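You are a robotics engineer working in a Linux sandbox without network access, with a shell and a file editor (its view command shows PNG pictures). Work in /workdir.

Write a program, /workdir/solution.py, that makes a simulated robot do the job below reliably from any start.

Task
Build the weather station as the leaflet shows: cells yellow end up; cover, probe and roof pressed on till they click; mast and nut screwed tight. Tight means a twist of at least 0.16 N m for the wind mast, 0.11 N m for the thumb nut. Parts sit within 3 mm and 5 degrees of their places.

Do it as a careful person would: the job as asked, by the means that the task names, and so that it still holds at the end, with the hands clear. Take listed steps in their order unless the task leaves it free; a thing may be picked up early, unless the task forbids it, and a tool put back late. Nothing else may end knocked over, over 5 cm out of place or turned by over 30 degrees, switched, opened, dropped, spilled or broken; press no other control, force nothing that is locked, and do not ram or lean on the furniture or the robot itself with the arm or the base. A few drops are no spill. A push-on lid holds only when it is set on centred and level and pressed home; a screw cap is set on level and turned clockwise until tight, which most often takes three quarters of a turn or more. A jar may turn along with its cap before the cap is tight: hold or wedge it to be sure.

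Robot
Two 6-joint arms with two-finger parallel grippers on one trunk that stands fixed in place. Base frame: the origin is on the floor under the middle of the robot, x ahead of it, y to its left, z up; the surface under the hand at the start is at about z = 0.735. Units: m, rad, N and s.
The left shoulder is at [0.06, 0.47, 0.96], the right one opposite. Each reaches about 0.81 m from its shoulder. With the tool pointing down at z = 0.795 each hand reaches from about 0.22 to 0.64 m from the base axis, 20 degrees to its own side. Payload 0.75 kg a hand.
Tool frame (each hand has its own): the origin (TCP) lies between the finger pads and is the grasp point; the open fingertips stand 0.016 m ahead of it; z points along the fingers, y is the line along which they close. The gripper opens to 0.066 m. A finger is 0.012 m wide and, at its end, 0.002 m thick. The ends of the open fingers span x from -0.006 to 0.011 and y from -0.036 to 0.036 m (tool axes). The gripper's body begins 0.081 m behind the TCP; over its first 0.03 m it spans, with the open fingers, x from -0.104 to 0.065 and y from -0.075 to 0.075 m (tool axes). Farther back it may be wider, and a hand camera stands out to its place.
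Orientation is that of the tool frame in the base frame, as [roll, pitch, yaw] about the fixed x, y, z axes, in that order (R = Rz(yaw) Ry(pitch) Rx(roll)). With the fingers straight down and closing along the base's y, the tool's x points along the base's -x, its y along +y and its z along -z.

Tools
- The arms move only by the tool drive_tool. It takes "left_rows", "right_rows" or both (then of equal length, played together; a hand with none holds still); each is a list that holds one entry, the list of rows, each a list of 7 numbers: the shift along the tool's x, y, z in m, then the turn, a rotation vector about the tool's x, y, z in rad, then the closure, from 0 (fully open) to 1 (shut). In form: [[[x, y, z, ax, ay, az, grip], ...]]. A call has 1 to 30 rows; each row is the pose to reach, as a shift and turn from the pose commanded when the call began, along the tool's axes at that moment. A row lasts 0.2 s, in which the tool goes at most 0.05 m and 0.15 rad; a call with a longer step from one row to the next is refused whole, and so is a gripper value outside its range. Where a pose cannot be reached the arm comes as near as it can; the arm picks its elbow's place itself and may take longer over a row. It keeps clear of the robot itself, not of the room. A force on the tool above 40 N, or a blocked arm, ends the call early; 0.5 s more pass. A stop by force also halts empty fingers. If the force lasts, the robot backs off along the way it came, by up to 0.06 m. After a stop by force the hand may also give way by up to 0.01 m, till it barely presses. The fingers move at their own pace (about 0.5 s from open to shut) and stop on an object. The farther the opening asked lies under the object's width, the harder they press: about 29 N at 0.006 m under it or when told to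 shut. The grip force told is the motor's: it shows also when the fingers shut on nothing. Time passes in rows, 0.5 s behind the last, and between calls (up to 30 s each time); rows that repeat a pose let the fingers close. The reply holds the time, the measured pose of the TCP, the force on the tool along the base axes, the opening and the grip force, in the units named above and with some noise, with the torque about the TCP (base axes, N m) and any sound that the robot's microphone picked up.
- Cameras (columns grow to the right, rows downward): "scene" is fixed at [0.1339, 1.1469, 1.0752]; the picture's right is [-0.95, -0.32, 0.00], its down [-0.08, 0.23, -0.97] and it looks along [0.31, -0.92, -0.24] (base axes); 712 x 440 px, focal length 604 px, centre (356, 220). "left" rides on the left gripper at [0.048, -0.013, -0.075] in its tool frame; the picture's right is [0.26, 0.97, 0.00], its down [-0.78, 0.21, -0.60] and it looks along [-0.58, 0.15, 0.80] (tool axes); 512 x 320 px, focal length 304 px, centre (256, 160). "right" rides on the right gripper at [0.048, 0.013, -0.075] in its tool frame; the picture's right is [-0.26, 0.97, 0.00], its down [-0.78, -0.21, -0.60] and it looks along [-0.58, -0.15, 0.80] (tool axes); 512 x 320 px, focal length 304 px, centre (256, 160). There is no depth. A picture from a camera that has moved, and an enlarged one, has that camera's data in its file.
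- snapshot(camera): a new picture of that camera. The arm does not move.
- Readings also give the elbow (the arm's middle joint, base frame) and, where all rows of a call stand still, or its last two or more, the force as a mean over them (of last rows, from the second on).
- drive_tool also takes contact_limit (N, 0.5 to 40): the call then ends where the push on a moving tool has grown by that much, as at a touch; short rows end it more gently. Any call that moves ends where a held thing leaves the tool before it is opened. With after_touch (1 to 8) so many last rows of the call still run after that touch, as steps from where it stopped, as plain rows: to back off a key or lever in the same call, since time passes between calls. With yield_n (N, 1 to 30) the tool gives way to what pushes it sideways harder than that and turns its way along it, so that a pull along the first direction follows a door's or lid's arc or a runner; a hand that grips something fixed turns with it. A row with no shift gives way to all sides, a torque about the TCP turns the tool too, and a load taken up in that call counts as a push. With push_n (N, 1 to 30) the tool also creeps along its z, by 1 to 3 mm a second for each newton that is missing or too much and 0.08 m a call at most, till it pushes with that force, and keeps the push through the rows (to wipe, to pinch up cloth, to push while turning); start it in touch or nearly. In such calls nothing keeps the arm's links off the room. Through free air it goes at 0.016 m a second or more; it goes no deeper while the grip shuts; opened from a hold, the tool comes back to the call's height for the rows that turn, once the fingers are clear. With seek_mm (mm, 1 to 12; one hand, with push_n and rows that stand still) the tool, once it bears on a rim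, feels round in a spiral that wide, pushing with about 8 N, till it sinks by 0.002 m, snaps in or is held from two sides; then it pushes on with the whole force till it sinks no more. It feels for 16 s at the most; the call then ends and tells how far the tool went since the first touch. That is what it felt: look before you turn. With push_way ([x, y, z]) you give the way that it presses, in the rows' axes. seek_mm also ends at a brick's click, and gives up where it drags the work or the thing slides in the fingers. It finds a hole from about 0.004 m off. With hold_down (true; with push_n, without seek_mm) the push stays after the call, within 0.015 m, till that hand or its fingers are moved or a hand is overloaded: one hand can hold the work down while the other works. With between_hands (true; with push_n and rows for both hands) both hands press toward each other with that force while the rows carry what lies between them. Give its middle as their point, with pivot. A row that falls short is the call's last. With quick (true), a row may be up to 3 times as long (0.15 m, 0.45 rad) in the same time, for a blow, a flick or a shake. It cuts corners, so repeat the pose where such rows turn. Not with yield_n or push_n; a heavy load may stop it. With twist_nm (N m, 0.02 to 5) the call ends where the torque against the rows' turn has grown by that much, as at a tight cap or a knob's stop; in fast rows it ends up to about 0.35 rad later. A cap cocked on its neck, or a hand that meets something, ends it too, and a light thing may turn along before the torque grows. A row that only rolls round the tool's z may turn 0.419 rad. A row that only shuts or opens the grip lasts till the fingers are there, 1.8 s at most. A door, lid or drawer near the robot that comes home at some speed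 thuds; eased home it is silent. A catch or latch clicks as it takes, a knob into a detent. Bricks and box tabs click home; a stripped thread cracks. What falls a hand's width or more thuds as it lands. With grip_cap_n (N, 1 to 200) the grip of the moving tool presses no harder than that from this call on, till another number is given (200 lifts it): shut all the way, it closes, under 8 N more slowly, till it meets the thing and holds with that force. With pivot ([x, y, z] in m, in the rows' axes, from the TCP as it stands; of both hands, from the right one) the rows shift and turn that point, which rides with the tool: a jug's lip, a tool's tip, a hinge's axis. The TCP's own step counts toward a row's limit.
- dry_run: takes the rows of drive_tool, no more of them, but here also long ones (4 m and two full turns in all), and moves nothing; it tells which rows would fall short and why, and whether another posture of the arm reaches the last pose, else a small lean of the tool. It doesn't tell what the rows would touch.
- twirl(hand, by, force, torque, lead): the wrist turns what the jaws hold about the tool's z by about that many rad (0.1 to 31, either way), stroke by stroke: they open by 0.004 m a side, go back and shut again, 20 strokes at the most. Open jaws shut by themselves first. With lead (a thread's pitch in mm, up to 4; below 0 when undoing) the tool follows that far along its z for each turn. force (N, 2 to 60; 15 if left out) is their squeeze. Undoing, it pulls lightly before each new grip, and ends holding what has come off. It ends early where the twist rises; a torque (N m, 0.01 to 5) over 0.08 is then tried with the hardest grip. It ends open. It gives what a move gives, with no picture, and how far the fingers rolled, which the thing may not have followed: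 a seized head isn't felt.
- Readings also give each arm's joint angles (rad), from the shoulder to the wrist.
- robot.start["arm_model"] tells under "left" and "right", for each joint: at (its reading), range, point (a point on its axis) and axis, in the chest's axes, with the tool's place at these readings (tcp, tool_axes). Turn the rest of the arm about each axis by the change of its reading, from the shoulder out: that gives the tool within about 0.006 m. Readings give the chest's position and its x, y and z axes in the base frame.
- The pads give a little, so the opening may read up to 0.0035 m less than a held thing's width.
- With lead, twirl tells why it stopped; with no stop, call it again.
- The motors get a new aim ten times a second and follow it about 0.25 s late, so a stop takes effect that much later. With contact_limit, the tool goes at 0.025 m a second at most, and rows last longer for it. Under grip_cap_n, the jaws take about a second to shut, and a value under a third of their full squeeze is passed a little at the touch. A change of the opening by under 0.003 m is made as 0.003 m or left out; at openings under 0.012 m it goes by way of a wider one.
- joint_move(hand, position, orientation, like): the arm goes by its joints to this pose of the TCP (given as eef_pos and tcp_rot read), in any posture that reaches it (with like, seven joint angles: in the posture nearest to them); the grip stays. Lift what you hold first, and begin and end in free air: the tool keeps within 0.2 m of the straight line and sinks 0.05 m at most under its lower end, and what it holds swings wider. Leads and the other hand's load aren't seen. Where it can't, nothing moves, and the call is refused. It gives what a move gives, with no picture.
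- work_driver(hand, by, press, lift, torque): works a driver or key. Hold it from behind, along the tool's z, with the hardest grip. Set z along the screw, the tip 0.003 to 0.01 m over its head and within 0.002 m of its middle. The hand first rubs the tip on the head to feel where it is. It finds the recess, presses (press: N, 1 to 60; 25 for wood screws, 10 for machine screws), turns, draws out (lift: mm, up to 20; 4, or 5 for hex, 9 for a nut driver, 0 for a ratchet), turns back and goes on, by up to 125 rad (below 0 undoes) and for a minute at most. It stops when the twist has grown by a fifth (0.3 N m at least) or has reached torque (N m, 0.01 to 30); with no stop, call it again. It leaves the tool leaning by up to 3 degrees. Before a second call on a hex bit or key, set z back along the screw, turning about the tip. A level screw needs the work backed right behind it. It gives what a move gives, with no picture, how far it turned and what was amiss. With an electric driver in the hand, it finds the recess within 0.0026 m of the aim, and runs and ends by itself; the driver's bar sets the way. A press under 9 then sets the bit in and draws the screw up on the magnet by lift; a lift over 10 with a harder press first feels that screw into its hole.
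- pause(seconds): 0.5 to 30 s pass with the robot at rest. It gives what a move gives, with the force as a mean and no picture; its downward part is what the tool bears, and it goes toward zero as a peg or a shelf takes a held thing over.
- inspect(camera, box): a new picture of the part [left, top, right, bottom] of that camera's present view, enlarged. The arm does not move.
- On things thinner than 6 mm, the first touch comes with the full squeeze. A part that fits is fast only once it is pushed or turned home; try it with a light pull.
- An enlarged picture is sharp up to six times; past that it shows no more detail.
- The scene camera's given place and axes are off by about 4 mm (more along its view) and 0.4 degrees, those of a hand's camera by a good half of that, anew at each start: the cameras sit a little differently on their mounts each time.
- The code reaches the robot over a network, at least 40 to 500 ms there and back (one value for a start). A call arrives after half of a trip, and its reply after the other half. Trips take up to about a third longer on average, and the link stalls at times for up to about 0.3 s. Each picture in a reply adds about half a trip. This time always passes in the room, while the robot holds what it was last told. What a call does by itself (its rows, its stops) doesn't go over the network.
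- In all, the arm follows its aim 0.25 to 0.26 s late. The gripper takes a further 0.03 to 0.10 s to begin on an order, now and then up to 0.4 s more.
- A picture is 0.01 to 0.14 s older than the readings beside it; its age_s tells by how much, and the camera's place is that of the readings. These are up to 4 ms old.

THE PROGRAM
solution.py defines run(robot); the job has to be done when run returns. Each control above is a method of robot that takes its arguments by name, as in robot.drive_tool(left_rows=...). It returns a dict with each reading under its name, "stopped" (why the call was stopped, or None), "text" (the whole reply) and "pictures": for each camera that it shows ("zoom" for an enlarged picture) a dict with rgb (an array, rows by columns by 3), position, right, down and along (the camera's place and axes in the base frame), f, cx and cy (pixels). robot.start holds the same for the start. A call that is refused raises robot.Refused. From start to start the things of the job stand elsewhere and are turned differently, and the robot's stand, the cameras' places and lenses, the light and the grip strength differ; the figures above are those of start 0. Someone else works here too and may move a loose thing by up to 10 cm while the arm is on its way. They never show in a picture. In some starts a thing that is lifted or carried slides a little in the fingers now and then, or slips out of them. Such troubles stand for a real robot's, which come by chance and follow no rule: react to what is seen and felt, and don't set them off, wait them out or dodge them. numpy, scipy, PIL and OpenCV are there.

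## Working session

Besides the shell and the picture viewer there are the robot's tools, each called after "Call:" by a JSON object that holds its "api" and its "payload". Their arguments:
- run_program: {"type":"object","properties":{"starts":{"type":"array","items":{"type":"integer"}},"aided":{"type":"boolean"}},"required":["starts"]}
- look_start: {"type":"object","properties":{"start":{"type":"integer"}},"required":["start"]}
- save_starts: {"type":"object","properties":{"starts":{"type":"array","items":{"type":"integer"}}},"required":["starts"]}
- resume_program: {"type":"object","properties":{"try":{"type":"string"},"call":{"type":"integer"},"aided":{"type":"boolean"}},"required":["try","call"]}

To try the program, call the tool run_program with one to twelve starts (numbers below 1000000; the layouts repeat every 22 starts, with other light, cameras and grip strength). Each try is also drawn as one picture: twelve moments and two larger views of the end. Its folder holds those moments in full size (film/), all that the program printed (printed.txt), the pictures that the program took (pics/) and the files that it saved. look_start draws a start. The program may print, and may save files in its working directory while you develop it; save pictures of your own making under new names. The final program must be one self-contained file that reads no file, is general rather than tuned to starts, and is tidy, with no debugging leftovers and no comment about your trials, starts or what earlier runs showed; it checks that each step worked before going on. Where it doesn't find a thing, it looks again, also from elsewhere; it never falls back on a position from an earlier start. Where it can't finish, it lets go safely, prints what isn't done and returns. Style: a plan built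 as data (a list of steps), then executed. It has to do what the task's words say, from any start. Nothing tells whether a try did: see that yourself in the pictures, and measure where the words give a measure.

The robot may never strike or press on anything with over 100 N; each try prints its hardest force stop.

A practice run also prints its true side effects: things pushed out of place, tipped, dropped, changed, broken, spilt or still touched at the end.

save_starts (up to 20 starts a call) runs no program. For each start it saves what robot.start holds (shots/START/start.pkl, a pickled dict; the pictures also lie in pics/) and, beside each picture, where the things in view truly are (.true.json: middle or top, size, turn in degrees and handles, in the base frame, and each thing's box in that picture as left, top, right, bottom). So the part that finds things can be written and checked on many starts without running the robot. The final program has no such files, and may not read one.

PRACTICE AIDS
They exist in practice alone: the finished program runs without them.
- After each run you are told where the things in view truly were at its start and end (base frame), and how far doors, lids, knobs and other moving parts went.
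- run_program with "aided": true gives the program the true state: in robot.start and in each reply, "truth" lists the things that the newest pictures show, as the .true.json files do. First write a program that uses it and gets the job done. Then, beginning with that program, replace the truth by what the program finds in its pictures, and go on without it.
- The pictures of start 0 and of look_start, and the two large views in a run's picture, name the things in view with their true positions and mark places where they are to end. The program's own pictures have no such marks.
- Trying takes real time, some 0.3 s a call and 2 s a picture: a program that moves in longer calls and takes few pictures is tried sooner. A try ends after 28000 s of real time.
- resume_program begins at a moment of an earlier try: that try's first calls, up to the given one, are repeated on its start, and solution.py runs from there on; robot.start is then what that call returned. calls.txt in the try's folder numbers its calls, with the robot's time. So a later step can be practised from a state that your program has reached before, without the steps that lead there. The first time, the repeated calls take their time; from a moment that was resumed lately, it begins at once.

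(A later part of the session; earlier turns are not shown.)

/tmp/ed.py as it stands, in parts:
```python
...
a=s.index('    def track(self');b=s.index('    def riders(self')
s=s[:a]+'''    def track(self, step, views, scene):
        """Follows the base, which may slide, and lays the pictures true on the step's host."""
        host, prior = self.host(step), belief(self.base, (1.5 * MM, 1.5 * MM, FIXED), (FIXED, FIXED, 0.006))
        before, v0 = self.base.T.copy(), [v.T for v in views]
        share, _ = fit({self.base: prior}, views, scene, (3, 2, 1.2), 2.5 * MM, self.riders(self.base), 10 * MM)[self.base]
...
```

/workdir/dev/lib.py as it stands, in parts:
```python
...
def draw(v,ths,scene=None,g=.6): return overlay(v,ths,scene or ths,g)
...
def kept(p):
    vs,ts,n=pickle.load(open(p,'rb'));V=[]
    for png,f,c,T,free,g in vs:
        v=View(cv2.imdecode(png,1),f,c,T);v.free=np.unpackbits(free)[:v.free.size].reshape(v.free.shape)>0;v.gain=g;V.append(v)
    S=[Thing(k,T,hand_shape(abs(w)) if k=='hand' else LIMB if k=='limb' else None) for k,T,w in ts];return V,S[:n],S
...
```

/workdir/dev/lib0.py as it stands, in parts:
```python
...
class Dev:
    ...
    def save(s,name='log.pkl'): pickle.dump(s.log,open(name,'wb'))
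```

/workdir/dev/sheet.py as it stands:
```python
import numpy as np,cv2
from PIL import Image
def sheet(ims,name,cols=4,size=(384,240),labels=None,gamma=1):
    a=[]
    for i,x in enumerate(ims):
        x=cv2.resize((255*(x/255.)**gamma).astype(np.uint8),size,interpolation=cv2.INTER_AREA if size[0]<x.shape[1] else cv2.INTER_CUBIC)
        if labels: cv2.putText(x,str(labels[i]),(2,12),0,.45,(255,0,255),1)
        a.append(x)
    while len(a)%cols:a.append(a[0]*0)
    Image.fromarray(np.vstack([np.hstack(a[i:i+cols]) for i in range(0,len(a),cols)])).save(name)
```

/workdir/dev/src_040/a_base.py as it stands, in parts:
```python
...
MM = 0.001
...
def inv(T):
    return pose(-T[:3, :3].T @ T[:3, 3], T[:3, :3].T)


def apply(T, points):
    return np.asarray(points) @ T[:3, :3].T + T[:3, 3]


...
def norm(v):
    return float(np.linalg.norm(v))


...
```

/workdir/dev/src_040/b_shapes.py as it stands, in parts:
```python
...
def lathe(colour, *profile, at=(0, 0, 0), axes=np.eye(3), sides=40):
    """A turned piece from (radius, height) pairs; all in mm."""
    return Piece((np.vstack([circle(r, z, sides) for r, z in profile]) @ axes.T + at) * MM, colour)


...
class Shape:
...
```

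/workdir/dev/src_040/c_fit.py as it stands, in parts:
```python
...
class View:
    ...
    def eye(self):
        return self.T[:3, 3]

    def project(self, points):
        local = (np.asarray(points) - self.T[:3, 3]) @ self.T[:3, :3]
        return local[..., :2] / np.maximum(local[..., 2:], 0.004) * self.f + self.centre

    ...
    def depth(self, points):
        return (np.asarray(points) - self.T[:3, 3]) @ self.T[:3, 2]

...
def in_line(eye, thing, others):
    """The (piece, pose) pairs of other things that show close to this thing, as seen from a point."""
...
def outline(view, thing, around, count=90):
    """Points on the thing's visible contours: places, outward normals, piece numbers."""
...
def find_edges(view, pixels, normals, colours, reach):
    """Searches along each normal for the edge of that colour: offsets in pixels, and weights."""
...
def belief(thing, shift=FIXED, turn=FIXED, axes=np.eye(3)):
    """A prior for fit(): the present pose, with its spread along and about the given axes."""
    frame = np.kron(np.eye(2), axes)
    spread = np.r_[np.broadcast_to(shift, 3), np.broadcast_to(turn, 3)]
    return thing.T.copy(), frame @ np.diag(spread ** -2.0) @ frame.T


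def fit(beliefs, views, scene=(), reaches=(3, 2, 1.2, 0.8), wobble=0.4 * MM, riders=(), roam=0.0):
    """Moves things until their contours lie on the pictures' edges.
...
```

```bash
cd /workdir && cat dev/lib.py dev/harness.py dev/t_parts.py dev/x_common.py dev/t_full.py dev/show.py dev/sub.py dev/build.py
```

```text
import sys,glob,pickle,time;sys.path.insert(0,'dev')
from PIL import ImageDraw
from sheet import *
for f in sorted(glob.glob('src/*.py')):exec(compile(open(f).read(),f,'exec'))
exec(compile(open('dev/harness.py').read(),'harness','exec'))
def draw(v,ths,scene=None,g=.6): return overlay(v,ths,scene or ths,g)
def kind_of(t): return t['name'].split()[-1]
def load(p): return restore(pickle.load(open(p,'rb')),None)
def layout(st):
    b=load('runs/013_start1/ck83.pkl')
    if st in(1,3): return load(f'runs/013_start{st}/ck83.pkl')
    V,m,bs,tr=pickle.load(open(f'dev/v{st}.pkl','rb'));b.mat.T=m;b.base.T=bs
    for f in b.fixtures:f.T=m
    b.loose=[Thing(k,T) for k,T in pickle.load(open(f'dev/f{st}.pkl','rb'))];return b
def kept(p):
    vs,ts,n=pickle.load(open(p,'rb'));V=[]
    for png,f,c,T,free,g in vs:
        v=View(cv2.imdecode(png,1),f,c,T);v.free=np.unpackbits(free)[:v.free.size].reshape(v.free.shape)>0;v.gain=g;V.append(v)
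    S=[Thing(k,T,hand_shape(abs(w)) if k=='hand' else LIMB if k=='limb' else None) for k,T,w in ts];return V,S[:n],S
class A:pass
def stream(p):
    with open(p,'rb') as f:
        while f.peek(1):yield pickle.load(f)


# ==== dev harness
import pickle,base64,time,sys,zlib,traceback
from PIL import Image
np.set_printoptions(suppress=True,precision=2,linewidth=200)
WANT=collections.Counter(cell=2,cover=1,probe=1,louvre=4,roof=1,tube=1,funnel=1,mast=1,rotor=1,ring=1,vane=1,nut=1)
class Proxy:
    def __init__(s,robot,n=0): s._r=robot;s.n=n;s.clock=0;s.start=robot.start;s.Refused=robot.Refused;s.log=open('log.txt','w',buffering=1)
    def __getattr__(s,name):
        f=getattr(s._r,name)
        def call(**k):
            s.n+=1;r=s.last=f(**k);s.clock=r.get('clock',s.clock)
            if name not in('snapshot','inspect'):
                extra=[l for l in r['text'].split('\n') if not l.startswith(('clock','left_','right_','chest','left joints','right joints','stops so far'))]
                o={a:b for a,b in k.items() if not a.endswith('_rows')}
                if extra or r.get('stopped'): say(f'  [{s.n}] {o}',r.get('stopped'),' | '.join(extra)[:400])
            return r
        return call
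PX=None
def say(*a):
    t=' '.join(f'{x:.2f}' if isinstance(x,float) else str(x) for x in a)
    if PX: PX.log.write(t+'\n')
    else: print(t)
note=say
def mm(v): return np.round(np.asarray(v)*1e3,1)
def d6(A,B): d=difference(A,B);return f'{mm(d[:3])}mm {np.round(d[3:]/DEG,1)}deg'
def state(b):
    ths=[b.mat,b.base]+b.fixtures+b.built+b.loose
    ix=lambda t:None if t is None else ths.index(t)
    return dict(things=[(t.kind,t.T,{k:v for k,v in t.__dict__.items() if k not in('kind','T','shape')}) for t in ths],fix=[ix(t) for t in b.fixtures],built=[ix(t) for t in b.built],loose=[ix(t) for t in b.loose],
      arms=[{k:(ix(v) if k=='load' else v) for k,v in a.__dict__.items() if k not in('robot','other','engaged')} for a in b.arms],n=PX.n if PX else 0)
def restore(s,robot,cls=None):
    cls=cls or globals().get('Builder',Bench);b=cls.__new__(cls);ths=[Thing(k,T) for k,T,_ in s['things']]
    for t,(_,_,e) in zip(ths,s['things']): t.__dict__.update(e)
    b.mat,b.base=ths[:2];b.fixtures,b.built,b.loose=[[ths[i] for i in s[k]] for k in('fix','built','loose')];b.chance=np.random.default_rng(0);b.arms=[]
    for d in s['arms']:
        a=Arm.__new__(Arm);a.clicked=a.adrift=False;a.engaged=None;a.drift=99;a.__dict__.update(d);a.adopt(np.r_[a.errors,np.zeros(17)][:17]);a.robot=robot;a.load=None if d['load'] is None else ths[d['load']];b.arms.append(a)
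    b.arms[0].other,b.arms[1].other=b.arms[::-1];b.placed=None;b.swings=[];b.swings_left=3;b.windings=0;b.fast=b.upset=b.stale=False;b.surveyed=True;b.mishaps=(Trouble,robot.Refused) if robot else Trouble
    return b
def checkpoint(b,tag=''):
    pickle.dump(state(b),open(f'ck{PX.n}.pkl','wb'));say(f'== checkpoint {PX.n} {tag} real={time.time()-T0:.0f} cpu={time.process_time():.0f} sim={PX.clock:.0f}')
T0=time.time()
def overlay(v,ths,scene,g=.65):
    im=(255*(np.clip(v.rgb*v.gain,0,255)/255.)**g).astype(np.uint8)
    for th in ths:
        if v.depth(th.middle)<.03:continue
        P,N,I=outline(v,th,in_line(v.eye,th,scene),70 if th.kind!='base' else 300)
        for u in v.project(P): cv2.circle(im,(int(u[0]*16-8),int(u[1]*16-8)),14,(0,255,0) if th is ths[0] else (255,0,255),-1,shift=4)
    return im
def keep(tag,views,ths,scene):
    ims=[cv2.resize(overlay(v,ths,scene),(640,400),interpolation=cv2.INTER_AREA) for v in views]
    Image.fromarray(np.hstack(ims)).save(f'o{PX.n:04d}_{tag}.jpg',quality=88)
    pickle.dump(([(cv2.imencode('.png',v.rgb)[1],v.f,v.centre,v.T,np.packbits(v.free),v.gain) for v in views],[(t.kind,t.T,round(t.shape.solids[0].points[:,1].min()*2e3) if t.kind=='hand' else None) for t in ths+[t for t in scene if t not in ths]],len(ths)),open(f'o{PX.n:04d}_{tag}.pkl','wb'))
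def begin(robot):
    global PX
    if CK:
        s=pickle.loads(zlib.decompress(base64.b64decode(CK)));PX=Proxy(robot,s['n']);b=restore(s,PX)
        for a in b.arms:
            old=a.read;a.take(robot.start);say('resumed',a.name,d6(old,a.read),mm(a.width))
            if not a.load: a.rebase()
        return b
    PX=Proxy(robot);return Builder(PX)
MOTION=[];WAYS=[]
_play=Arm.play
def _logged(self,aims,**o):
    r=_play(self,aims,**o)
    with open('motion.pkl','ab') as f:pickle.dump((PX.n,self.name,self.shoulder,self.aim,self.read,self.force,self.torque,self.width),f)
    return r
Arm.play=_logged
def run(robot):
    if START%22 in(8,9,5): return drive(robot,PLAN[:1])
    DROPS['mast']=2;Builder.wind=lambda *a:1/0
    drive(robot,[PLAN[k] for k in (9,10,11)])
import os
START=int(os.getcwd().split('start')[-1]) if 'start' in os.getcwd() else -1
_stock=Bench.take_stock
def _kept_stock(self,wanted):
    _stock(self,wanted);checkpoint(self,'stock')
Bench.take_stock=_kept_stock
def drive(robot,steps):
    b=begin(robot)
    try:
        for step in steps:
            say('#### step',PLAN.index(step),step.part)
            if not b.carry_out(step): say('GAVE UP',step.part);print('GAVE UP',step.part);break
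            checkpoint(b,'done '+step.part)
        else: say('ALL DONE');print('ALL DONE')
        b.withdraw(step)
    except Exception: say(traceback.format_exc());print(traceback.format_exc()[-600:])
_survey=Bench.survey
def _kept_survey(self):
    V=_survey(self)
    if self.base: pickle.dump(([(cv2.imencode('.png',v.rgb)[1],v.f,v.centre,v.T,np.packbits(v.free),v.gain) for v in V],[],0),open(f'survey{PX.n}.pkl','wb'))
    return V
Bench.survey=_kept_survey
DROPS={}
_carry=Builder.carry;_dice=np.random.default_rng(max(START,0))
def _clumsy(self,arm,sites):
    if DROPS.get(arm.load.kind) and sites[0].rise!=LIFT:
        DROPS[arm.load.kind]-=1;play=arm.play;share=_dice.uniform(.15,.85)
        arm.play=lambda aims:play(aims[:max(1,int(len(aims)*share))])
        try:_carry(self,arm,sites)
        finally: del arm.play
        arm.bias[:]=0;say('FORCED DROP',share,mm(arm.load.T[:3,3]));arm.open_to(arm.engaged.style.opening);arm.open_to(arm.engaged.style.opening);raise Trouble('dropped')
    return _carry(self,arm,sites)
Builder.carry=_clumsy
def run(robot): drive(robot,PLAN)
# show.py run pattern... -> pics/a.png (one row per overlay file)
import sys,glob,numpy as np
from PIL import Image,ImageDraw
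run=glob.glob(f'runs/{sys.argv[1]}*')[0];fs=sorted(f for p in sys.argv[2:] for f in glob.glob(f'{run}/o*{p}*.jpg'))
tiles=[]
for f in fs:
    a=Image.open(f)
    for k in range(a.width//640):
        t=a.crop((640*k,0,640*k+640,400));ImageDraw.Draw(t).text((4,4),f.split('/')[-1][:-4],fill=(255,0,255));tiles.append(t)
cols=3 if len(tiles)<=9 else 4;w=560 if cols==3 else 450;h=w*5//8;rows=-(-len(tiles)//cols)
out=Image.new('RGB',(w*min(cols,len(tiles)),h*rows))
for i,t in enumerate(tiles):out.paste(t.resize((w,h),Image.LANCZOS),(i%cols*w,i//cols*h))
out.save('pics/a.png');print(len(tiles),'tiles')
def sub(f,a,b,n=1):
    f=f if '/' in f else __import__('glob').glob(f'src/{f}_*.py')[0]
    s=open(f).read();assert s.count(a)==n,(f,a,s.count(a));open(f,'w').write(s.replace(a,b))
# usage: build.py tail.py [checkpoint.pkl]   |  build.py final
import sys,glob,base64,zlib
s=''.join(open(f).read() for f in sorted(glob.glob('src/*.py')))
if sys.argv[1]!='final':
    ck=base64.b64encode(zlib.compress(open(sys.argv[2],'rb').read())).decode() if len(sys.argv)>2 else ''
    s+=open('dev/harness.py').read()+open('dev/x_common.py').read()+f'CK={ck!r}\n'+open(sys.argv[1]).read()
compile(s,'solution.py','exec');open('solution.py','w').write(s);print(len(s.splitlines()),'lines')
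```

```bash
cd /workdir && grep -vE "swoop|  low" runs/040_start16/log.txt | cut -c1-260 | head -60; ls runs/040_start16
```

```text
#### step 9 tube
base [0.38, 0.77]
stock 16 {} [('cover', np.float64(0.4))]
== checkpoint 87 stock real=187 cpu=26 sim=146
examine tube (0.9473684210526315, 144) 0.90 [ 0.6 -0.9 -0.9]mm [-0.1  0.2  4.5]deg [458.9  98.  778.9] 0.09
hold right 35.00 Style(tilt=0.6108652381980153, roll=0, span=34, low=42, azimuth=None, along=None, endwise=False) 1.19 direct
pre (1.0, 49) 0.87 [-0.5  0.4  0.4]mm [-0. -0.  0.]deg
shut 32.00 34 [-0.6 -0.6 -0.3]mm [ 0.   0.4 -0.1]deg
  track 0.79 (0.860655737704918, 105) base [ 1.7 -2.  -0. ]mm [-0.   0.  -0.1]deg slips [-0.3 -1.2] [ 2.3 -1.1] [-1.4  1.5]
measure (0.9197080291970803, 126) 0.89 (0.832, 104) [128, 118.11, 119.97000000000001] in hand [-1.6 -1.2 -0.1]mm [-1.5  0.  -1.6]deg open False
aligned True [-0.5 -0.2 20.7]
lowered True False [-0.6 -0.8  1.6]
  track 0.70 (0.680327868852459, 83) base [0.3 1.5 0. ]mm [-0.  -0.  -0.1]deg slips [1.4 2.3] [ 0.7 -0.2]
check tube 0.92 [0.92 0.84 0.88 0.41 0.36] [0.1 1.  0.2] 0.70
== checkpoint 133 done tube real=359 cpu=36 sim=301
#### step 10 funnel
examine funnel (0.5185185185185185, 84) 0.43 [ 2.8  1.9 -0.7]mm [ 1.6 -3.7 -4.2]deg [ 456.5 -110.9  759.3] 1.10
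hold right 28.00 Style(tilt=0.4886921905584123, roll=0, span=52, low=21, azimuth=None, along=None, endwise=False) 0.29 direct
pre (0.4117647058823529, 35) 0.34 [-0.5 -0.4 -1. ]mm [-0.1 -0.  -0. ]deg
shut 49.80 52 [ 0.1 -1.4  0.2]mm [-0.3  0.2  0.1]deg
  track 0.90 (0.9375, 75) base [-2.7  0.1  0. ]mm [-0.   0.   0.3]deg slips [1.5 0.6] [ 0.9 -0.6] [-0.3 -1.1]
measure (0.4819277108433735, 80) 0.38 (0.8395061728395061, 68) [105, 101.37, 95.79] in hand [-1.4 -0.9  2.5]mm [-2.7  0.1  1.3]deg open False
aligned True [-0.1  0.  13.4]
lowered True False [-3.2 -1.9  6.5]
  track 0.88 (1.0, 41) base [ 0.1 -0.6  0. ]mm [ 0.  -0.  -0.3]deg slips [1.9 0. ] [-0.6  1.4]
check funnel 0.07 [0.03 0.01 0.05 0.07] [2.1 1.4 9.9] 1.19
TROUBLE funnel the funnel is not in its place
base [0.3, 0.73]
stock 14 {'funnel': 1} [('rotor', np.float64(0.48))]
== checkpoint 349 stock real=763 cpu=62 sim=744
TROUBLE funnel the funnel is nowhere to be seen
base [0.28, 0.74]
stock 14 {'funnel': 1} [('cell', np.float64(0.5)), ('cover', np.float64(0.41))]
== checkpoint 519 stock real=998 cpu=87 sim=1058
TROUBLE funnel the funnel is nowhere to be seen
base [0.27, 0.72]
stock 14 {'funnel': 1} [('rotor', np.float64(0.47))]
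== checkpoint 689 stock real=1235 cpu=113 sim=1376
TROUBLE funnel the funnel is nowhere to be seen
base [0.33, 0.71]
stock 14 {'funnel': 1} [('rotor', np.float64(0.47)), ('cover', np.float64(0.44))]
== checkpoint 859 stock real=1471 cpu=143 sim=1697
TROUBLE funnel the funnel is nowhere to be seen
base [0.28, 0.75]
stock 14 {'funnel': 1} []
== checkpoint 1029 stock real=1713 cpu=173 sim=2021
TROUBLE funnel the funnel is nowhere to be seen
base [0.29, 0.74]
stock 14 {'funnel': 1} [('cover', np.float64(0.34))]
== checkpoint 1199 stock real=1938 cpu=204 sim=2342
TROUBLE funnel the funnel is nowhere to be seen
base [0.32, 0.73]
stock 14 {'funnel': 1} []
== checkpoint 1369 stock real=2160 cpu=236 sim=2661
TROUBLE funnel the funnel is nowhere to be seen
base [0.27, 0.74]
stock 14 {'funnel': 1} [('rotor', np.float64(0.49)), ('cover', np.float64(0.42))]
== checkpoint 1539 stock real=2401 cpu=268 sim=2988
TROUBLE funnel the funnel is nowhere to be seen
GAVE UP funnel
calls.txt
ck1029.pkl
ck1199.pkl
ck133.pkl
ck1369.pkl
ck1539.pkl
ck349.pkl
ck519.pkl
ck689.pkl
ck859.pkl
ck87.pkl
film
film.png
log.txt
motion.pkl
o0092_look_tube.jpg
o0092_look_tube.pkl
o0096_pre_tube.jpg
o0096_pre_tube.pkl
o0107_hover_tube.jpg
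o0107_hover_tube.pkl
o0133_done_tube.jpg
o0133_done_tube.pkl
o0139_look_funnel.jpg
o0139_look_funnel.pkl
o0142_pre_funnel.jpg
o0142_pre_funnel.pkl
o0156_hover_funnel.jpg
o0156_hover_funnel.pkl
o0179_done_funnel.jpg
o0179_done_funnel.pkl
pics
printed.txt
solution.py
survey1029.pkl
survey1114.pkl
survey1199.pkl
survey1284.pkl
survey1369.pkl
survey1454.pkl
survey1539.pkl
survey264.pkl
survey349.pkl
survey434.pkl
survey519.pkl
survey604.pkl
survey689.pkl
survey774.pkl
survey859.pkl
survey944.pkl
```

```bash
cd /workdir && python3 dev/show.py 040_start16 look_funnel pre_funnel hover_funnel done_funnel; grep -h "funnel" runs/039_start*/log.txt | grep -E "examine|check" | cut -c1-150; df -h . | tail -1
```

```text
8 tiles
examine funnel (0.8024691358024691, 130) 0.70 [-0.3 -0.6  0.6]mm [-0.2 -0.5  0.7]deg [ 406.2 -314.9  751.8] 0.06
check funnel 0.65 [0.65 0.61 0.43] [-0.4  0.6 -0.5] 0.14
== checkpoint 754 done funnel real=2985 cpu=143 sim=1759
examine funnel (0.7577639751552795, 122) 0.66 [0.3 2.1 1.4]mm [ 2.8 -0.5  2.5]deg [ 403.8 -120.1  761.4] 0.32
check funnel 0.65 [0.65 0.61 0.35] [-0.2 -0.3 -0.3] 0.26
== checkpoint 763 done funnel real=3085 cpu=135 sim=1850
examine funnel (0.7777777777777778, 126) 0.66 [0.4 0.2 0.8]mm [ 0.3 -0.4  3.4]deg [ 471.7 -152.5  760.3] 0.04
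check funnel 0.66 [0.66 0.62 0.12] [-0.3  0.  -0.6] 0.35
== checkpoint 629 done funnel real=3104 cpu=118 sim=1753
examine funnel (0.9079754601226994, 148) 0.78 [0.4 0.1 0.3]mm [ 0.1 -0.5 -2.2]deg [ 491.8 -322.5  760.8] 0.02
check funnel 0.52 [0.52 0.5  0.1 ] [-1.1  0.4 -0.4] 2.61
== checkpoint 698 done funnel real=3530 cpu=127 sim=1954
examine funnel (0.845679012345679, 137) 0.71 [ 0.3 -0.7  1.9]mm [-0.2 -1.5  0.4]deg [439.2  22.8 760.3] 0.02
check funnel 0.60 [0.6  0.56 0.54] [-0.2 -0.3 -0.1] 0.52
== checkpoint 734 done funnel real=2822 cpu=133 sim=1695
examine funnel (0.6728395061728395, 109) 0.54 [ 3.9 -2.6  0.4]mm [-5.8 -8.3  1.5]deg [ 396.4 -152.9  758.7] 3.64
check funnel 0.60 [0.6  0.56 0.44] [ 0.2  0.1 -0.7] 0.07
== checkpoint 1075 done funnel real=4047 cpu=198 sim=2485
examine funnel (0.5398773006134969, 88) 0.43 [ 1.5  2.1 -1. ]mm [ 0.7 -0.3  6.4]deg [ 409.6 -411.4  750.8] 0.01
check funnel 0.55 [0.55 0.5  0.15] [-0.4  0.3 -0.1] 0.46
== checkpoint 935 done funnel real=3967 cpu=167 sim=2248
examine funnel (0.825, 132) 0.72 [ 0.7  0.4 -0.2]mm [-0.3 -1.4  2.5]deg [ 494.8 -401.5  751.3] 0.02
check funnel 0.62 [0.62 0.6  0.11] [-0.3 -0.2 -1.3] 0.50
== checkpoint 867 done funnel real=3807 cpu=166 sim=2131
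examine funnel (0.7672955974842768, 122) 0.55 [0.6 0.2 0.2]mm [-0.4 -1.7 -4.1]deg [ 545.4 -241.3  760.5] 0.02
check funnel 0.66 [0.66 0.6  0.32] [-0.  -0.4 -0.9] 0.22
== checkpoint 707 done funnel real=3431 cpu=120 sim=1858
examine funnel (0.5838509316770186, 94) 0.48 [0.9 0.8 0.4]mm [ 0.1 -0.2  7.4]deg [ 451.9 -290.8  760.2] 0.01
check funnel 0.59 [0.59 0.57 0.11] [-0.1  0.4 -0.7] 0.21
== checkpoint 762 done funnel real=2943 cpu=138 sim=1842
examine funnel (0.7204968944099379, 116) 0.56 [-1.7 -0.1  3.1]mm [-1.3  8.3 -5.5]deg [ 539.7 -416.6  755.9] 59.53
check funnel 0.59 [0.59 0.55 0.09] [ 0.8 -0.2 -0.1] 0.29
== checkpoint 987 done funnel real=4622 cpu=171 sim=2782
/dev/vda        252G  3.8G   78G   5% /
```

View /workdir/pics/a.png

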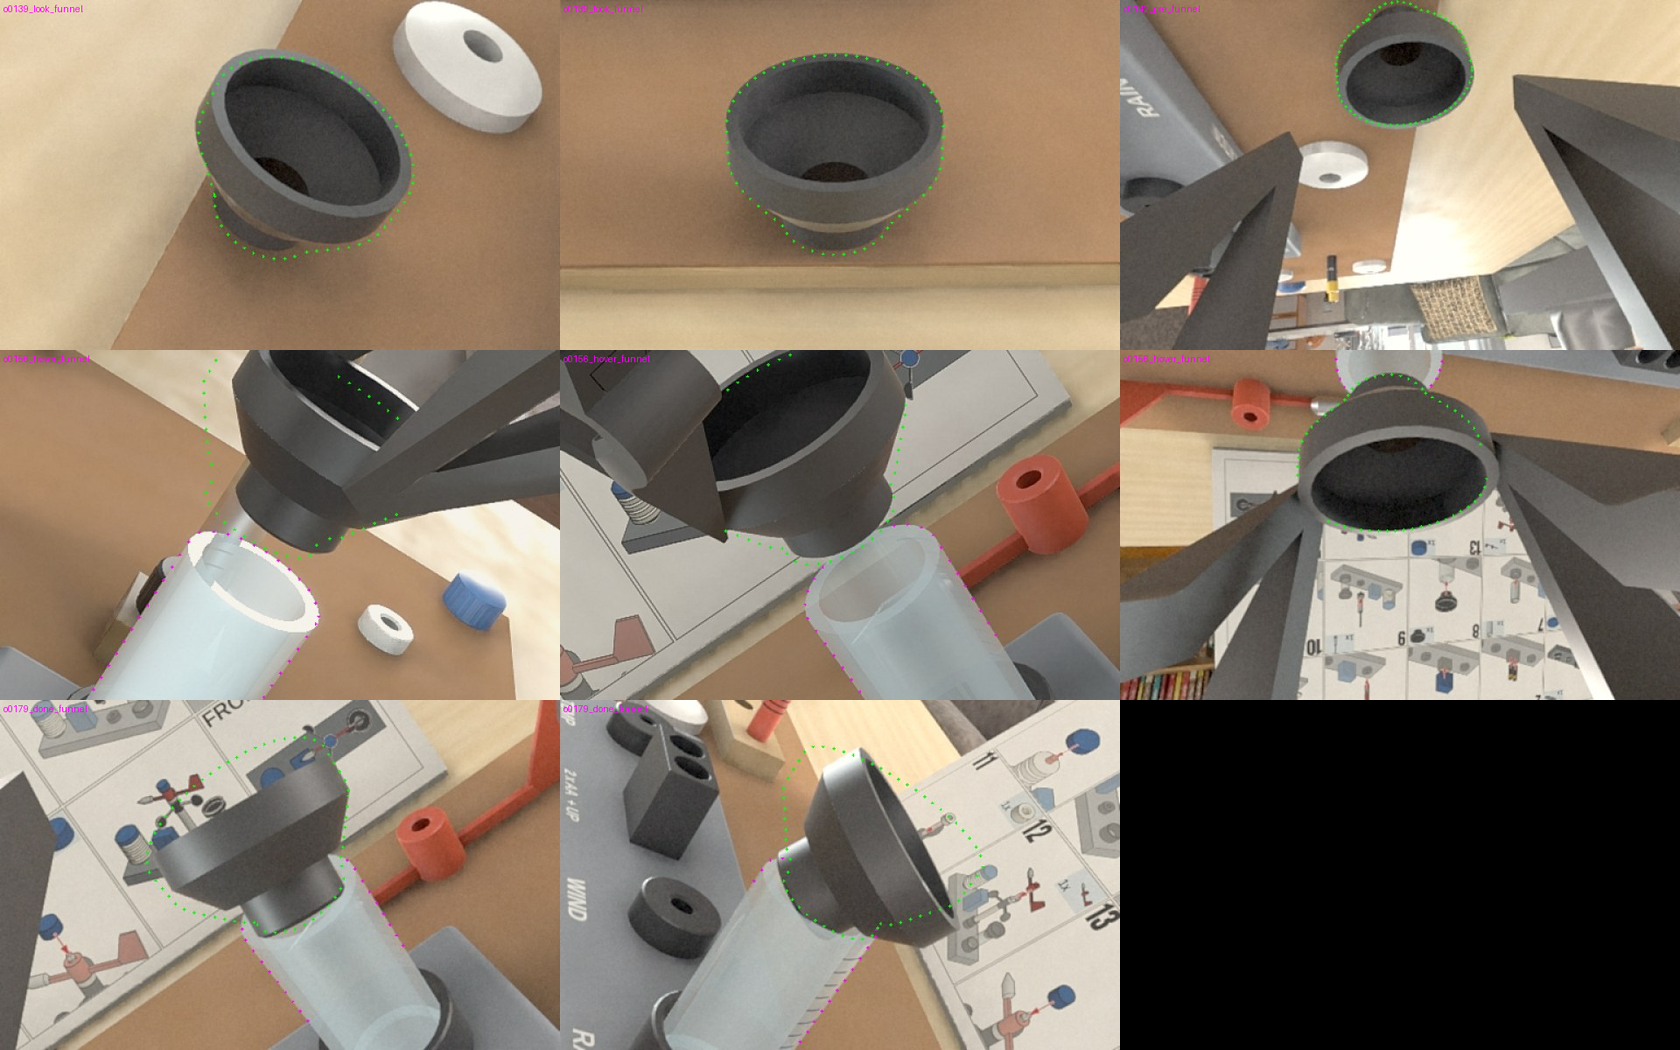

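```bash
cd /workdir && cat dev/shapefit.py | head -60; ls runs/039_start*/o*hover_funnel.pkl runs/039_start*/o*done_funnel.pkl | wc -l; python3 - <<'E'
import glob
from PIL import Image
fs=sorted(glob.glob('runs/039_start*/o*hover_funnel.jpg'))[:4]
out=Image.new('RGB',(1680,350*4))
for i,f in enumerate(fs): out.paste(Image.open(f).resize((1680,350)),(0,350*i))
out.save('pics/a.png')
E
```

```text
import sys;sys.path.insert(0,'dev')
from sheet import *
import pickle
from scipy.optimize import least_squares
for f in('a_base','b_shapes','c_fit'):exec(open(f'src/{f}.py').read())
np.set_printoptions(suppress=True,precision=2,linewidth=170)
def L(c,*x,**k): return lathe(c,*zip(x[::2],x[1::2]),**k)
def rotor(R,H,zc,rc,dc,ra,off):
    o=[L('black',R,0,R,H),hole(4.6,H)]
    for k in range(3):
        A=rot_z(k*120*DEG)
        o+=[block('black',(9,dc-rc+2),(-ra,ra),(zc-ra,zc+ra),A),lathe('black',*[(rc*math.cos(a),off+rc*math.sin(a)) for a in np.radians([0,20,40,60,78])],at=A@[dc,0,zc],axes=A@rot_x(SG*90*DEG),sides=20)]
    return o
SG=1
def vane(R,H,zb,b,n0,n1,n2,rn,f0,f1,f2,f3,fz0,fz1,fz2):
    X=rot_y(90*DEG)
    return [L('red',R,0,R,H),hole(4.6,H),block('red',(f0,n0),(-b,b),(zb-b,zb+b)),lathe('steel',(b,n0),(rn,n0+4),(rn,n1),(.5,n2),at=(0,0,zb),axes=X,sides=16),
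      Piece(np.array([(x,y,z) for x,z in((f0,fz0),(f0,fz1),(f1,fz2),(f2,fz2),(f3,fz0)) for y in(-1,1)])*MM,'red')]
def base(hx,hy,h,e,xt,rt,ht,xh,lx,ly,hh,xw,rw,hw,xr,rr,hr,d,r1,r2,r3):
    return [Piece(np.array([(x*(hx-k),y*(hy-k),z) for k,z in((0,0),(0,h-e),(e,h)) for x in(-1,1) for y in(-1,1)])*MM,'grey'),L('black',rt,h,rt,ht,at=(xt,0,0)),block('black',(xh-lx,xh+lx),(-ly,ly),(h,hh)),L('black',rw,h,rw,hw,at=(xw,0,0)),L('black',rr,h,rr,hr,at=(xr,0,0)),
      hole(r1,ht,(xt,0,0)),hole(r2,hh,(xh-d,0,0)),hole(r2,hh,(xh+d,0,0)),hole(r3,hw,(xw,0,0))]
M={'cell':(lambda r,a,b:[L('black',r,0,r,a),L('yellow',r,a,r,b)],[7,36,48.5]),
'louvre':(lambda r,a,r2,h,q:[L('white',r,0,r,a,r2,h),hole(q,h)],[26,8,9,13,7.7]),
'roof':(lambda r,a,b,c,h:[L('blue',r,0,r,a,20,b,11,c,2,h)],[26,11,15,18,19]),
'nut':(lambda r,a,r2,h:[L('blue',r,0,r,a,r2,h)],[13,14,11,16]),
'ring':(lambda r,h,q:[L('white',r,0,r,h),hole(q,h)],[11,8,4.5]),
'tube':(lambda r,h:[L('grey',r,0,r,h)],[17,70]),
'funnel':(lambda r,a,r2,b,R,c,h:[L('black',r,0,r,a),L('black',r2,a,r2,b,R,c,R,h)],[13,9,17,13,26,23,32]),
'probe':(lambda r,a,r2,h:[L('red',r,15,r,a,r2,h)],[7,70,5.5,72]),
'mast':(lambda R,a,b,r,c,q,d,q2,h:[L('black',R,a,R,b),L('steel',r,b,r,c),L('steel',q,c,q,d,q2,h)],[14,10,24,9,98,4,168,2.8,170]),
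'cover':(lambda a,b,h:[block('blue',(-a,a),(-b,b),(0,h))],[23.5,14,55]),
'rotor':(rotor,[10,30,15,12,48,2,0]),
'vane':(vane,[11,20,10,2.5,45,62,78,6,-50,-72,-84,-86,2,15,40]),
'base':(base,[150,42.5,24,2,-112,15,36,-38,21,11.5,60,38,15,36,112,21,41,9.5,4,7.7,4.5])}
SHAPES={k:Shape(*f(*x)) for k,(f,x) in M.items()}
run='runs/007_start1'
def load(n):
    o=[]
    for d in pickle.load(open(f'{run}/{n}.pkl','rb')):
        v=View(d['rgb'],d['f'],d['centre'],d['T']);v.tag=d['tag'];v.hand=d['hand'];o.append(v)
    return o
V=load('close');S=load('survey')
for h in HANDS:
    m=ndimage.binary_dilation(np.percentile([v.rgb.max(2) for v in S if v.hand==h],70,axis=0)<110,iterations=3)
    for v in V+S:
        if v.hand==h:
            k=303.8/v.f;v.free=cv2.warpAffine(m.astype(np.uint8),np.array([[k,0,256-v.centre[0]*k],[0,k,160-v.centre[1]*k]]),(512,320),flags=cv2.WARP_INVERSE_MAP)==0
for h in HANDS:
    cs=[v.rgb[v.free&(likeness(v.rgb*1.,'mat')>.5)] for v in S if v.hand==h];g=np.array([134,95,62])/np.median(np.vstack(cs),0)
    for v in V+S:
        if v.hand==h:v.gain=g
    if 'expo' in sys.argv:
        for p in([.46,.1,.749],[.46,.3,.749],[.46,-.25,.749]):print([int(v.rgb[int(u[1]),int(u[0]),0]) for v in V+S if v.hand==h and v.shows(u:=v.project(np.array(p)))])
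if 'expo' in sys.argv:sys.exit()
V=[v for v in V if v.tag not in('grip','own')]
truth=pickle.load(open(run+'/cal.pkl','rb'))['truth']
things=[]
for t in truth+[dict(name='base',centre=[.54,.1,.774],yaw=-90,tilt=0)]:
    k=t['name'].split()[-1].replace('spacer','ring');R=rot_z(t['yaw']*DEG)@rot_x(t['tilt']*DEG)
    if k=='vane': R=R@rot_z(math.pi)
22
```

View /workdir/pics/a.png

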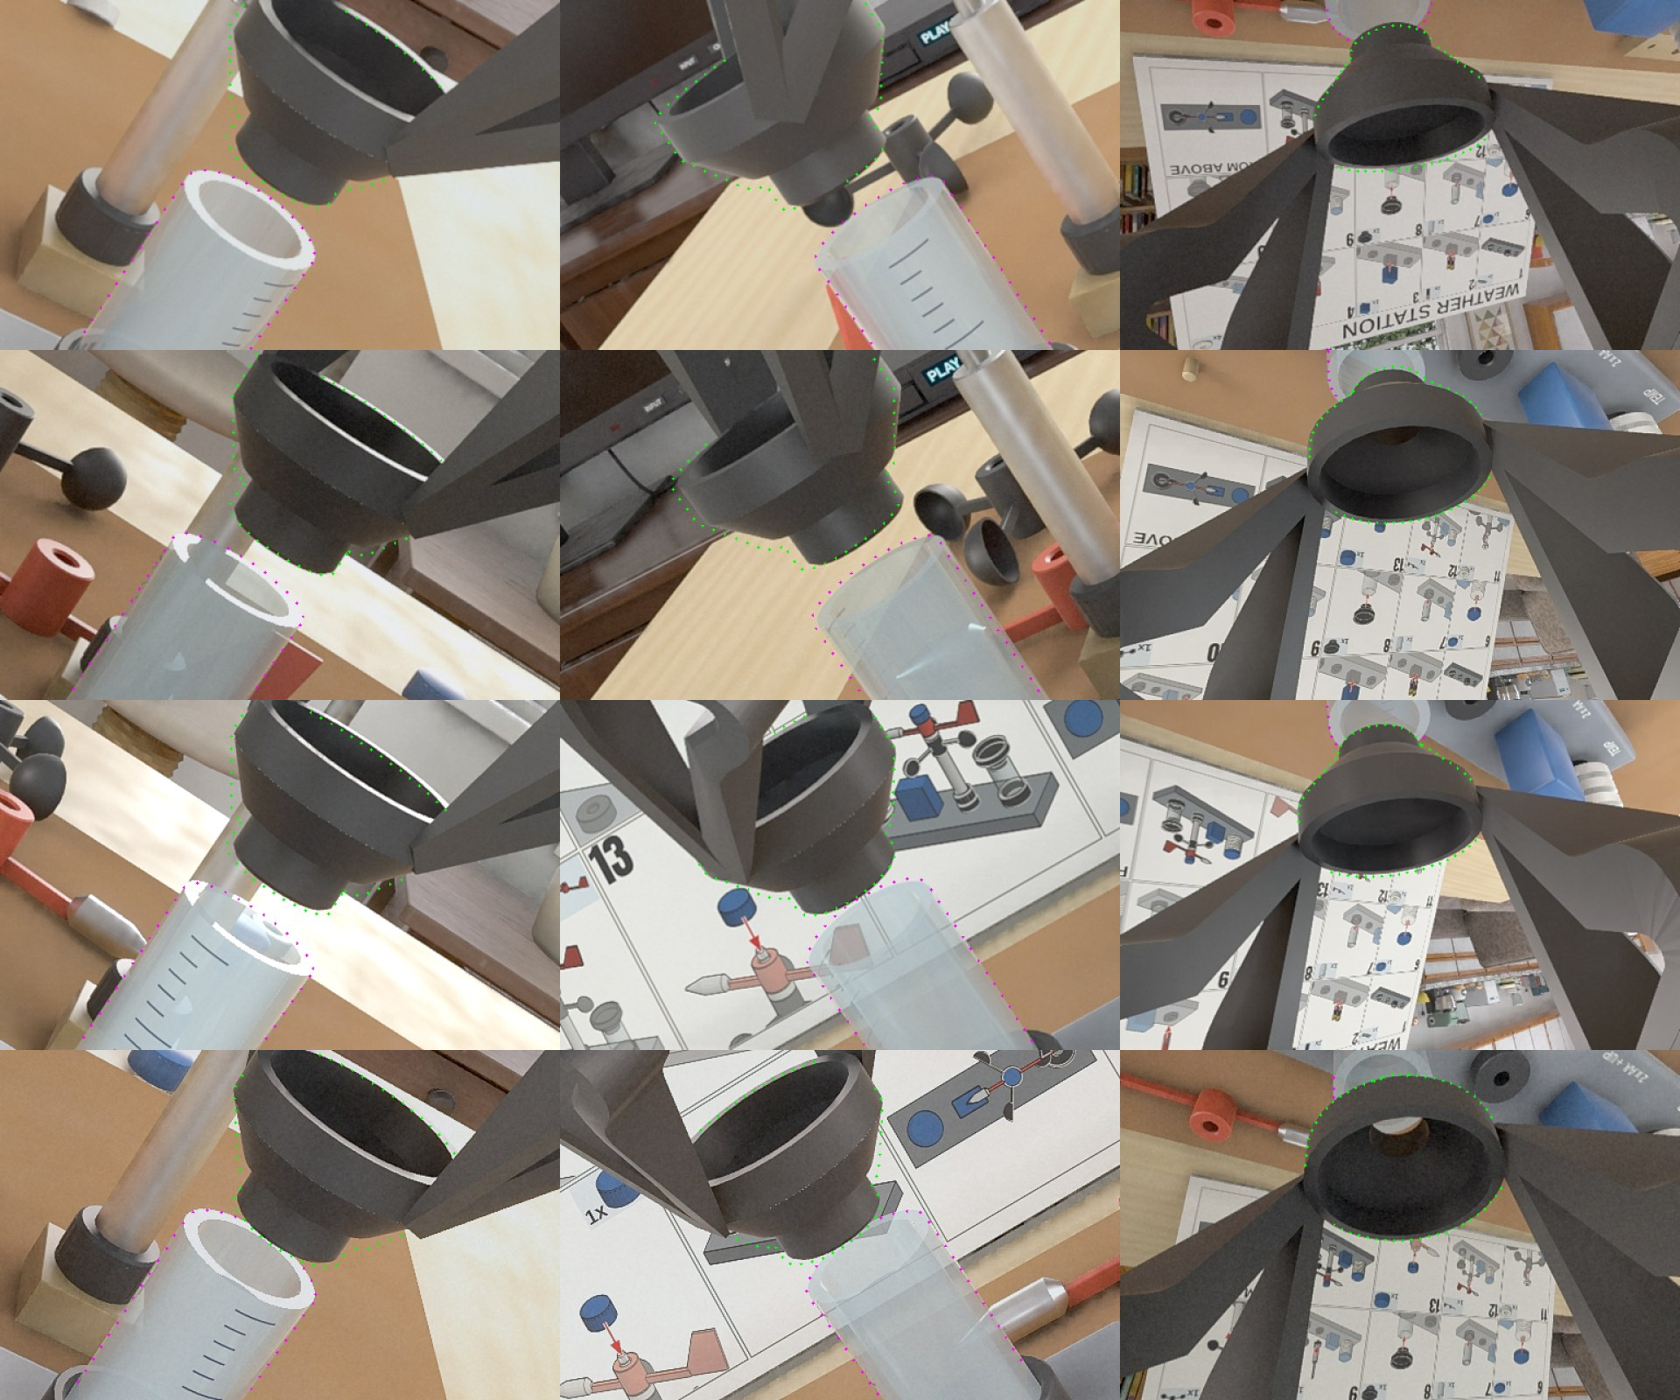

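```bash
cd /workdir && export OMP_NUM_THREADS=1 OPENBLAS_NUM_THREADS=1 && python3 - <<'E'
import glob,re,collections,numpy as np
D=collections.defaultdict(list)
for f in glob.glob('runs/039_start*/log.txt'):
    part=None
    for l in open(f):
        if l.startswith('#### step'): part=l.split()[3]
        m=re.match(r'examine (\w+) \(([\d.]+)',l)
        if m: D[m[1],'examine'].append(float(m[2]))
        m=re.match(r'measure \(([\d.]+)',l)
        if m: D[part,'measure'].append(float(m[1]))
        m=re.match(r'check (\w+) ([\d.]+)',l)
        if m: D[part,'check'].append(float(m[2]))
for k in sorted(D): print(k,len(D[k]),np.round(np.percentile(D[k],[0,25,50,100]),2))
E
cat > dev/shape2.py <<'E'
# joint shape+pose fit on kept views
from lib import *
from scipy.optimize import least_squares
def refit(kind,make,x,files,rounds=5):
    x=np.array(x,float);D=[kept(f) for f in files]
    for it in range(rounds):
        sh=make(*x);rows=[];sup=[]
        var=[make(*(x+d)) for d in .05*np.eye(len(x))]
        H=np.eye(len(x))*.05;g=np.zeros(len(x))
        for V,(t,*_),S in D:
            t.shape=sh
            s=fit({t:belief(t,3*MM,.1)},V,S,(4,2.5,1.5,1) if it==0 else (2,1.2,.8),1.5*MM,roam=1.5*MM)[t];sup.append(s[0])
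            if s[0]<.35: continue
            Js=[];rs=[];ws=[]
            for j,v in enumerate(V):
                P,N,I=outline(v,t,in_line(v.eye,t,S),150)
                if len(P)<6: continue
                sc=v.f/v.depth(t.middle);px=v.project(P)
                o,w=find_edges(v,px,N,np.array([p.colour for p in sh.pieces])[I],max(1.6,(2 if it<2 else 1)*MM*sc))
                back=np.c_[N,-((px-v.centre)*N).sum(1)/v.f]@v.T[:3,:3].T*(v.f/v.depth(P))[:,None]/sc
                J=np.zeros((len(P),len(x)+6+2*len(V)));L=apply(inv(t.T),P)
                for n in set(I):
                    pts=sh.pieces[n].points;m=I==n
                    # express each contour point by two vertices
                    for r in np.flatnonzero(m):
                        d=pts-L[r];u=d/(np.linalg.norm(d,axis=1)[:,None]+1e-12);a,b=np.unravel_index(np.argmin(u@u.T),(len(u),len(u)))
                        sa=norm(d[b])/(norm(d[a])+norm(d[b]))
                        for k,s2 in enumerate(var):
                            dp=s2.pieces[n].points-pts;J[r,k]=back[r]@t.T[:3,:3]@(sa*dp[a]+(1-sa)*dp[b])/MM/.05
                J[:,len(x):len(x)+6]=np.c_[back,np.cross(P-t.middle,back)/.02];J[:,len(x)+6+2*j:][:,:2]=N
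                r=o/sc/MM;Js.append(J);rs.append(r);ws.append(w/(1+(r/(.8 if it<2 else .4))**2)**2/(.1+(.3/sc/MM)**2*10))
            J,r,w=np.vstack(Js),np.concatenate(rs),np.concatenate(ws)
            A=J.T*w@J+np.diag([0]*len(x)+[.1]*(J.shape[1]-len(x)));b=J.T*w@r;n=len(x)
            K=A[:n,n:]@np.linalg.inv(A[n:,n:]);H+=A[:n,:n]-K@A[n:,:n];g+=b[:n]-K@b[n:]
        x+=np.linalg.solve(H+np.eye(len(x))*2,g)*1.3
        print(kind,it,x,'support',np.percentile(sup,[0,25,50,100]),flush=True)
    return D
def L(c,*x,**k): return lathe(c,*zip(x[::2],x[1::2]),**k)
def files(kind,tags=('hover','look','done'),n=30): return [f for t in tags for f in sorted(glob.glob(f'runs/039_start*/o*_{t}_{kind}.pkl'))[:n//len(tags)]]
if __name__=='__main__':
    D=refit('funnel',lambda r,a,r2,R,c,h,ch:Shape(L('black',r-ch,0,r,1,r,a),L('black',r2,a,R,c,R,h)),[13.5,9.5,15,26,21.5,31,.3],files('funnel'),7)
    Image.fromarray(np.vstack([np.hstack([cv2.resize(draw(v,t[:1],S),(560,350)) for v in V]) for V,t,S in D[:3]])).save('pics/a.png')
E
python3 dev/shape2.py
```

```text
('cell', 'check') 24 [0.42 0.69 0.76 0.87]
('cell', 'examine') 25 [0.85 0.91 0.93 0.96]
('cell', 'measure') 25 [0.68 0.85 0.88 0.95]
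('cover', 'check') 17 [0.51 0.7  0.73 0.89]
('cover', 'examine') 18 [0.56 0.66 0.74 0.88]
('cover', 'measure') 13 [0.43 0.6  0.66 0.94]
('funnel', 'check') 11 [0.52 0.59 0.6  0.66]
('funnel', 'examine') 11 [0.54 0.7  0.77 0.91]
('funnel', 'measure') 11 [0.52 0.58 0.65 0.77]
('louvre', 'check') 59 [0.55 0.81 0.84 0.91]
('louvre', 'examine') 58 [0.   0.99 1.   1.  ]
('louvre', 'measure') 61 [0.64 0.77 0.84 0.96]
('mast', 'check') 31 [0.5  0.76 0.81 0.87]
('mast', 'examine') 12 [0.79 0.87 0.9  0.95]
('mast', 'measure') 11 [0.8  0.85 0.88 0.91]
('nut', 'check') 12 [0.55 0.62 0.66 0.81]
('nut', 'examine') 6 [0.83 0.85 0.89 1.  ]
('nut', 'measure') 6 [0.78 0.79 0.82 0.9 ]
('probe', 'check') 12 [0.83 0.88 0.92 0.96]
('probe', 'examine') 12 [0.96 0.97 0.98 1.  ]
('probe', 'measure') 12 [0.72 0.84 0.86 0.93]
('ring', 'check') 8 [0.54 0.6  0.62 0.74]
('ring', 'examine') 10 [0.7  0.75 0.79 0.94]
('ring', 'measure') 8 [0.47 0.61 0.68 0.86]
('roof', 'check') 11 [0.7  0.74 0.75 0.88]
('roof', 'examine') 11 [0.88 0.95 0.98 1.  ]
('roof', 'measure') 11 [0.71 0.83 0.85 0.88]
('rotor', 'check') 10 [0.02 0.62 0.64 0.77]
('rotor', 'examine') 23 [0.81 0.87 0.9  0.93]
('rotor', 'measure') 66 [0.57 0.75 0.8  0.96]
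('tube', 'check') 11 [0.62 0.87 0.91 0.96]
('tube', 'examine') 12 [0.87 0.99 1.   1.  ]
('tube', 'measure') 12 [0.75 0.77 0.81 0.9 ]
('vane', 'check') 6 [0.62 0.64 0.66 0.72]
('vane', 'examine') 23 [0.67 0.77 0.79 0.88]
('vane', 'measure') 6 [0.59 0.63 0.69 0.75]
funnel 0 [12.99 10.54 16.96 25.87 21.34 31.    0.43] support [0.68 0.77 0.81 0.99]
funnel 1 [12.92 10.61 16.9  25.8  21.49 31.08  0.54] support [0.72 0.88 0.94 1.  ]
funnel 2 [12.93 10.69 16.95 25.76 21.49 31.15  0.62] support [0.72 0.88 0.94 1.  ]
funnel 3 [12.92 10.74 16.9  25.73 21.53 31.23  0.75] support [0.72 0.87 0.94 1.  ]
funnel 4 [12.9  10.77 16.85 25.7  21.58 31.3   0.88] support [0.72 0.86 0.94 1.  ]
funnel 5 [12.88 10.77 16.82 25.69 21.61 31.33  0.95] support [0.74 0.86 0.93 0.99]
funnel 6 [12.87 10.79 16.81 25.68 21.6  31.33  0.99] support [0.73 0.86 0.93 1.  ]
```

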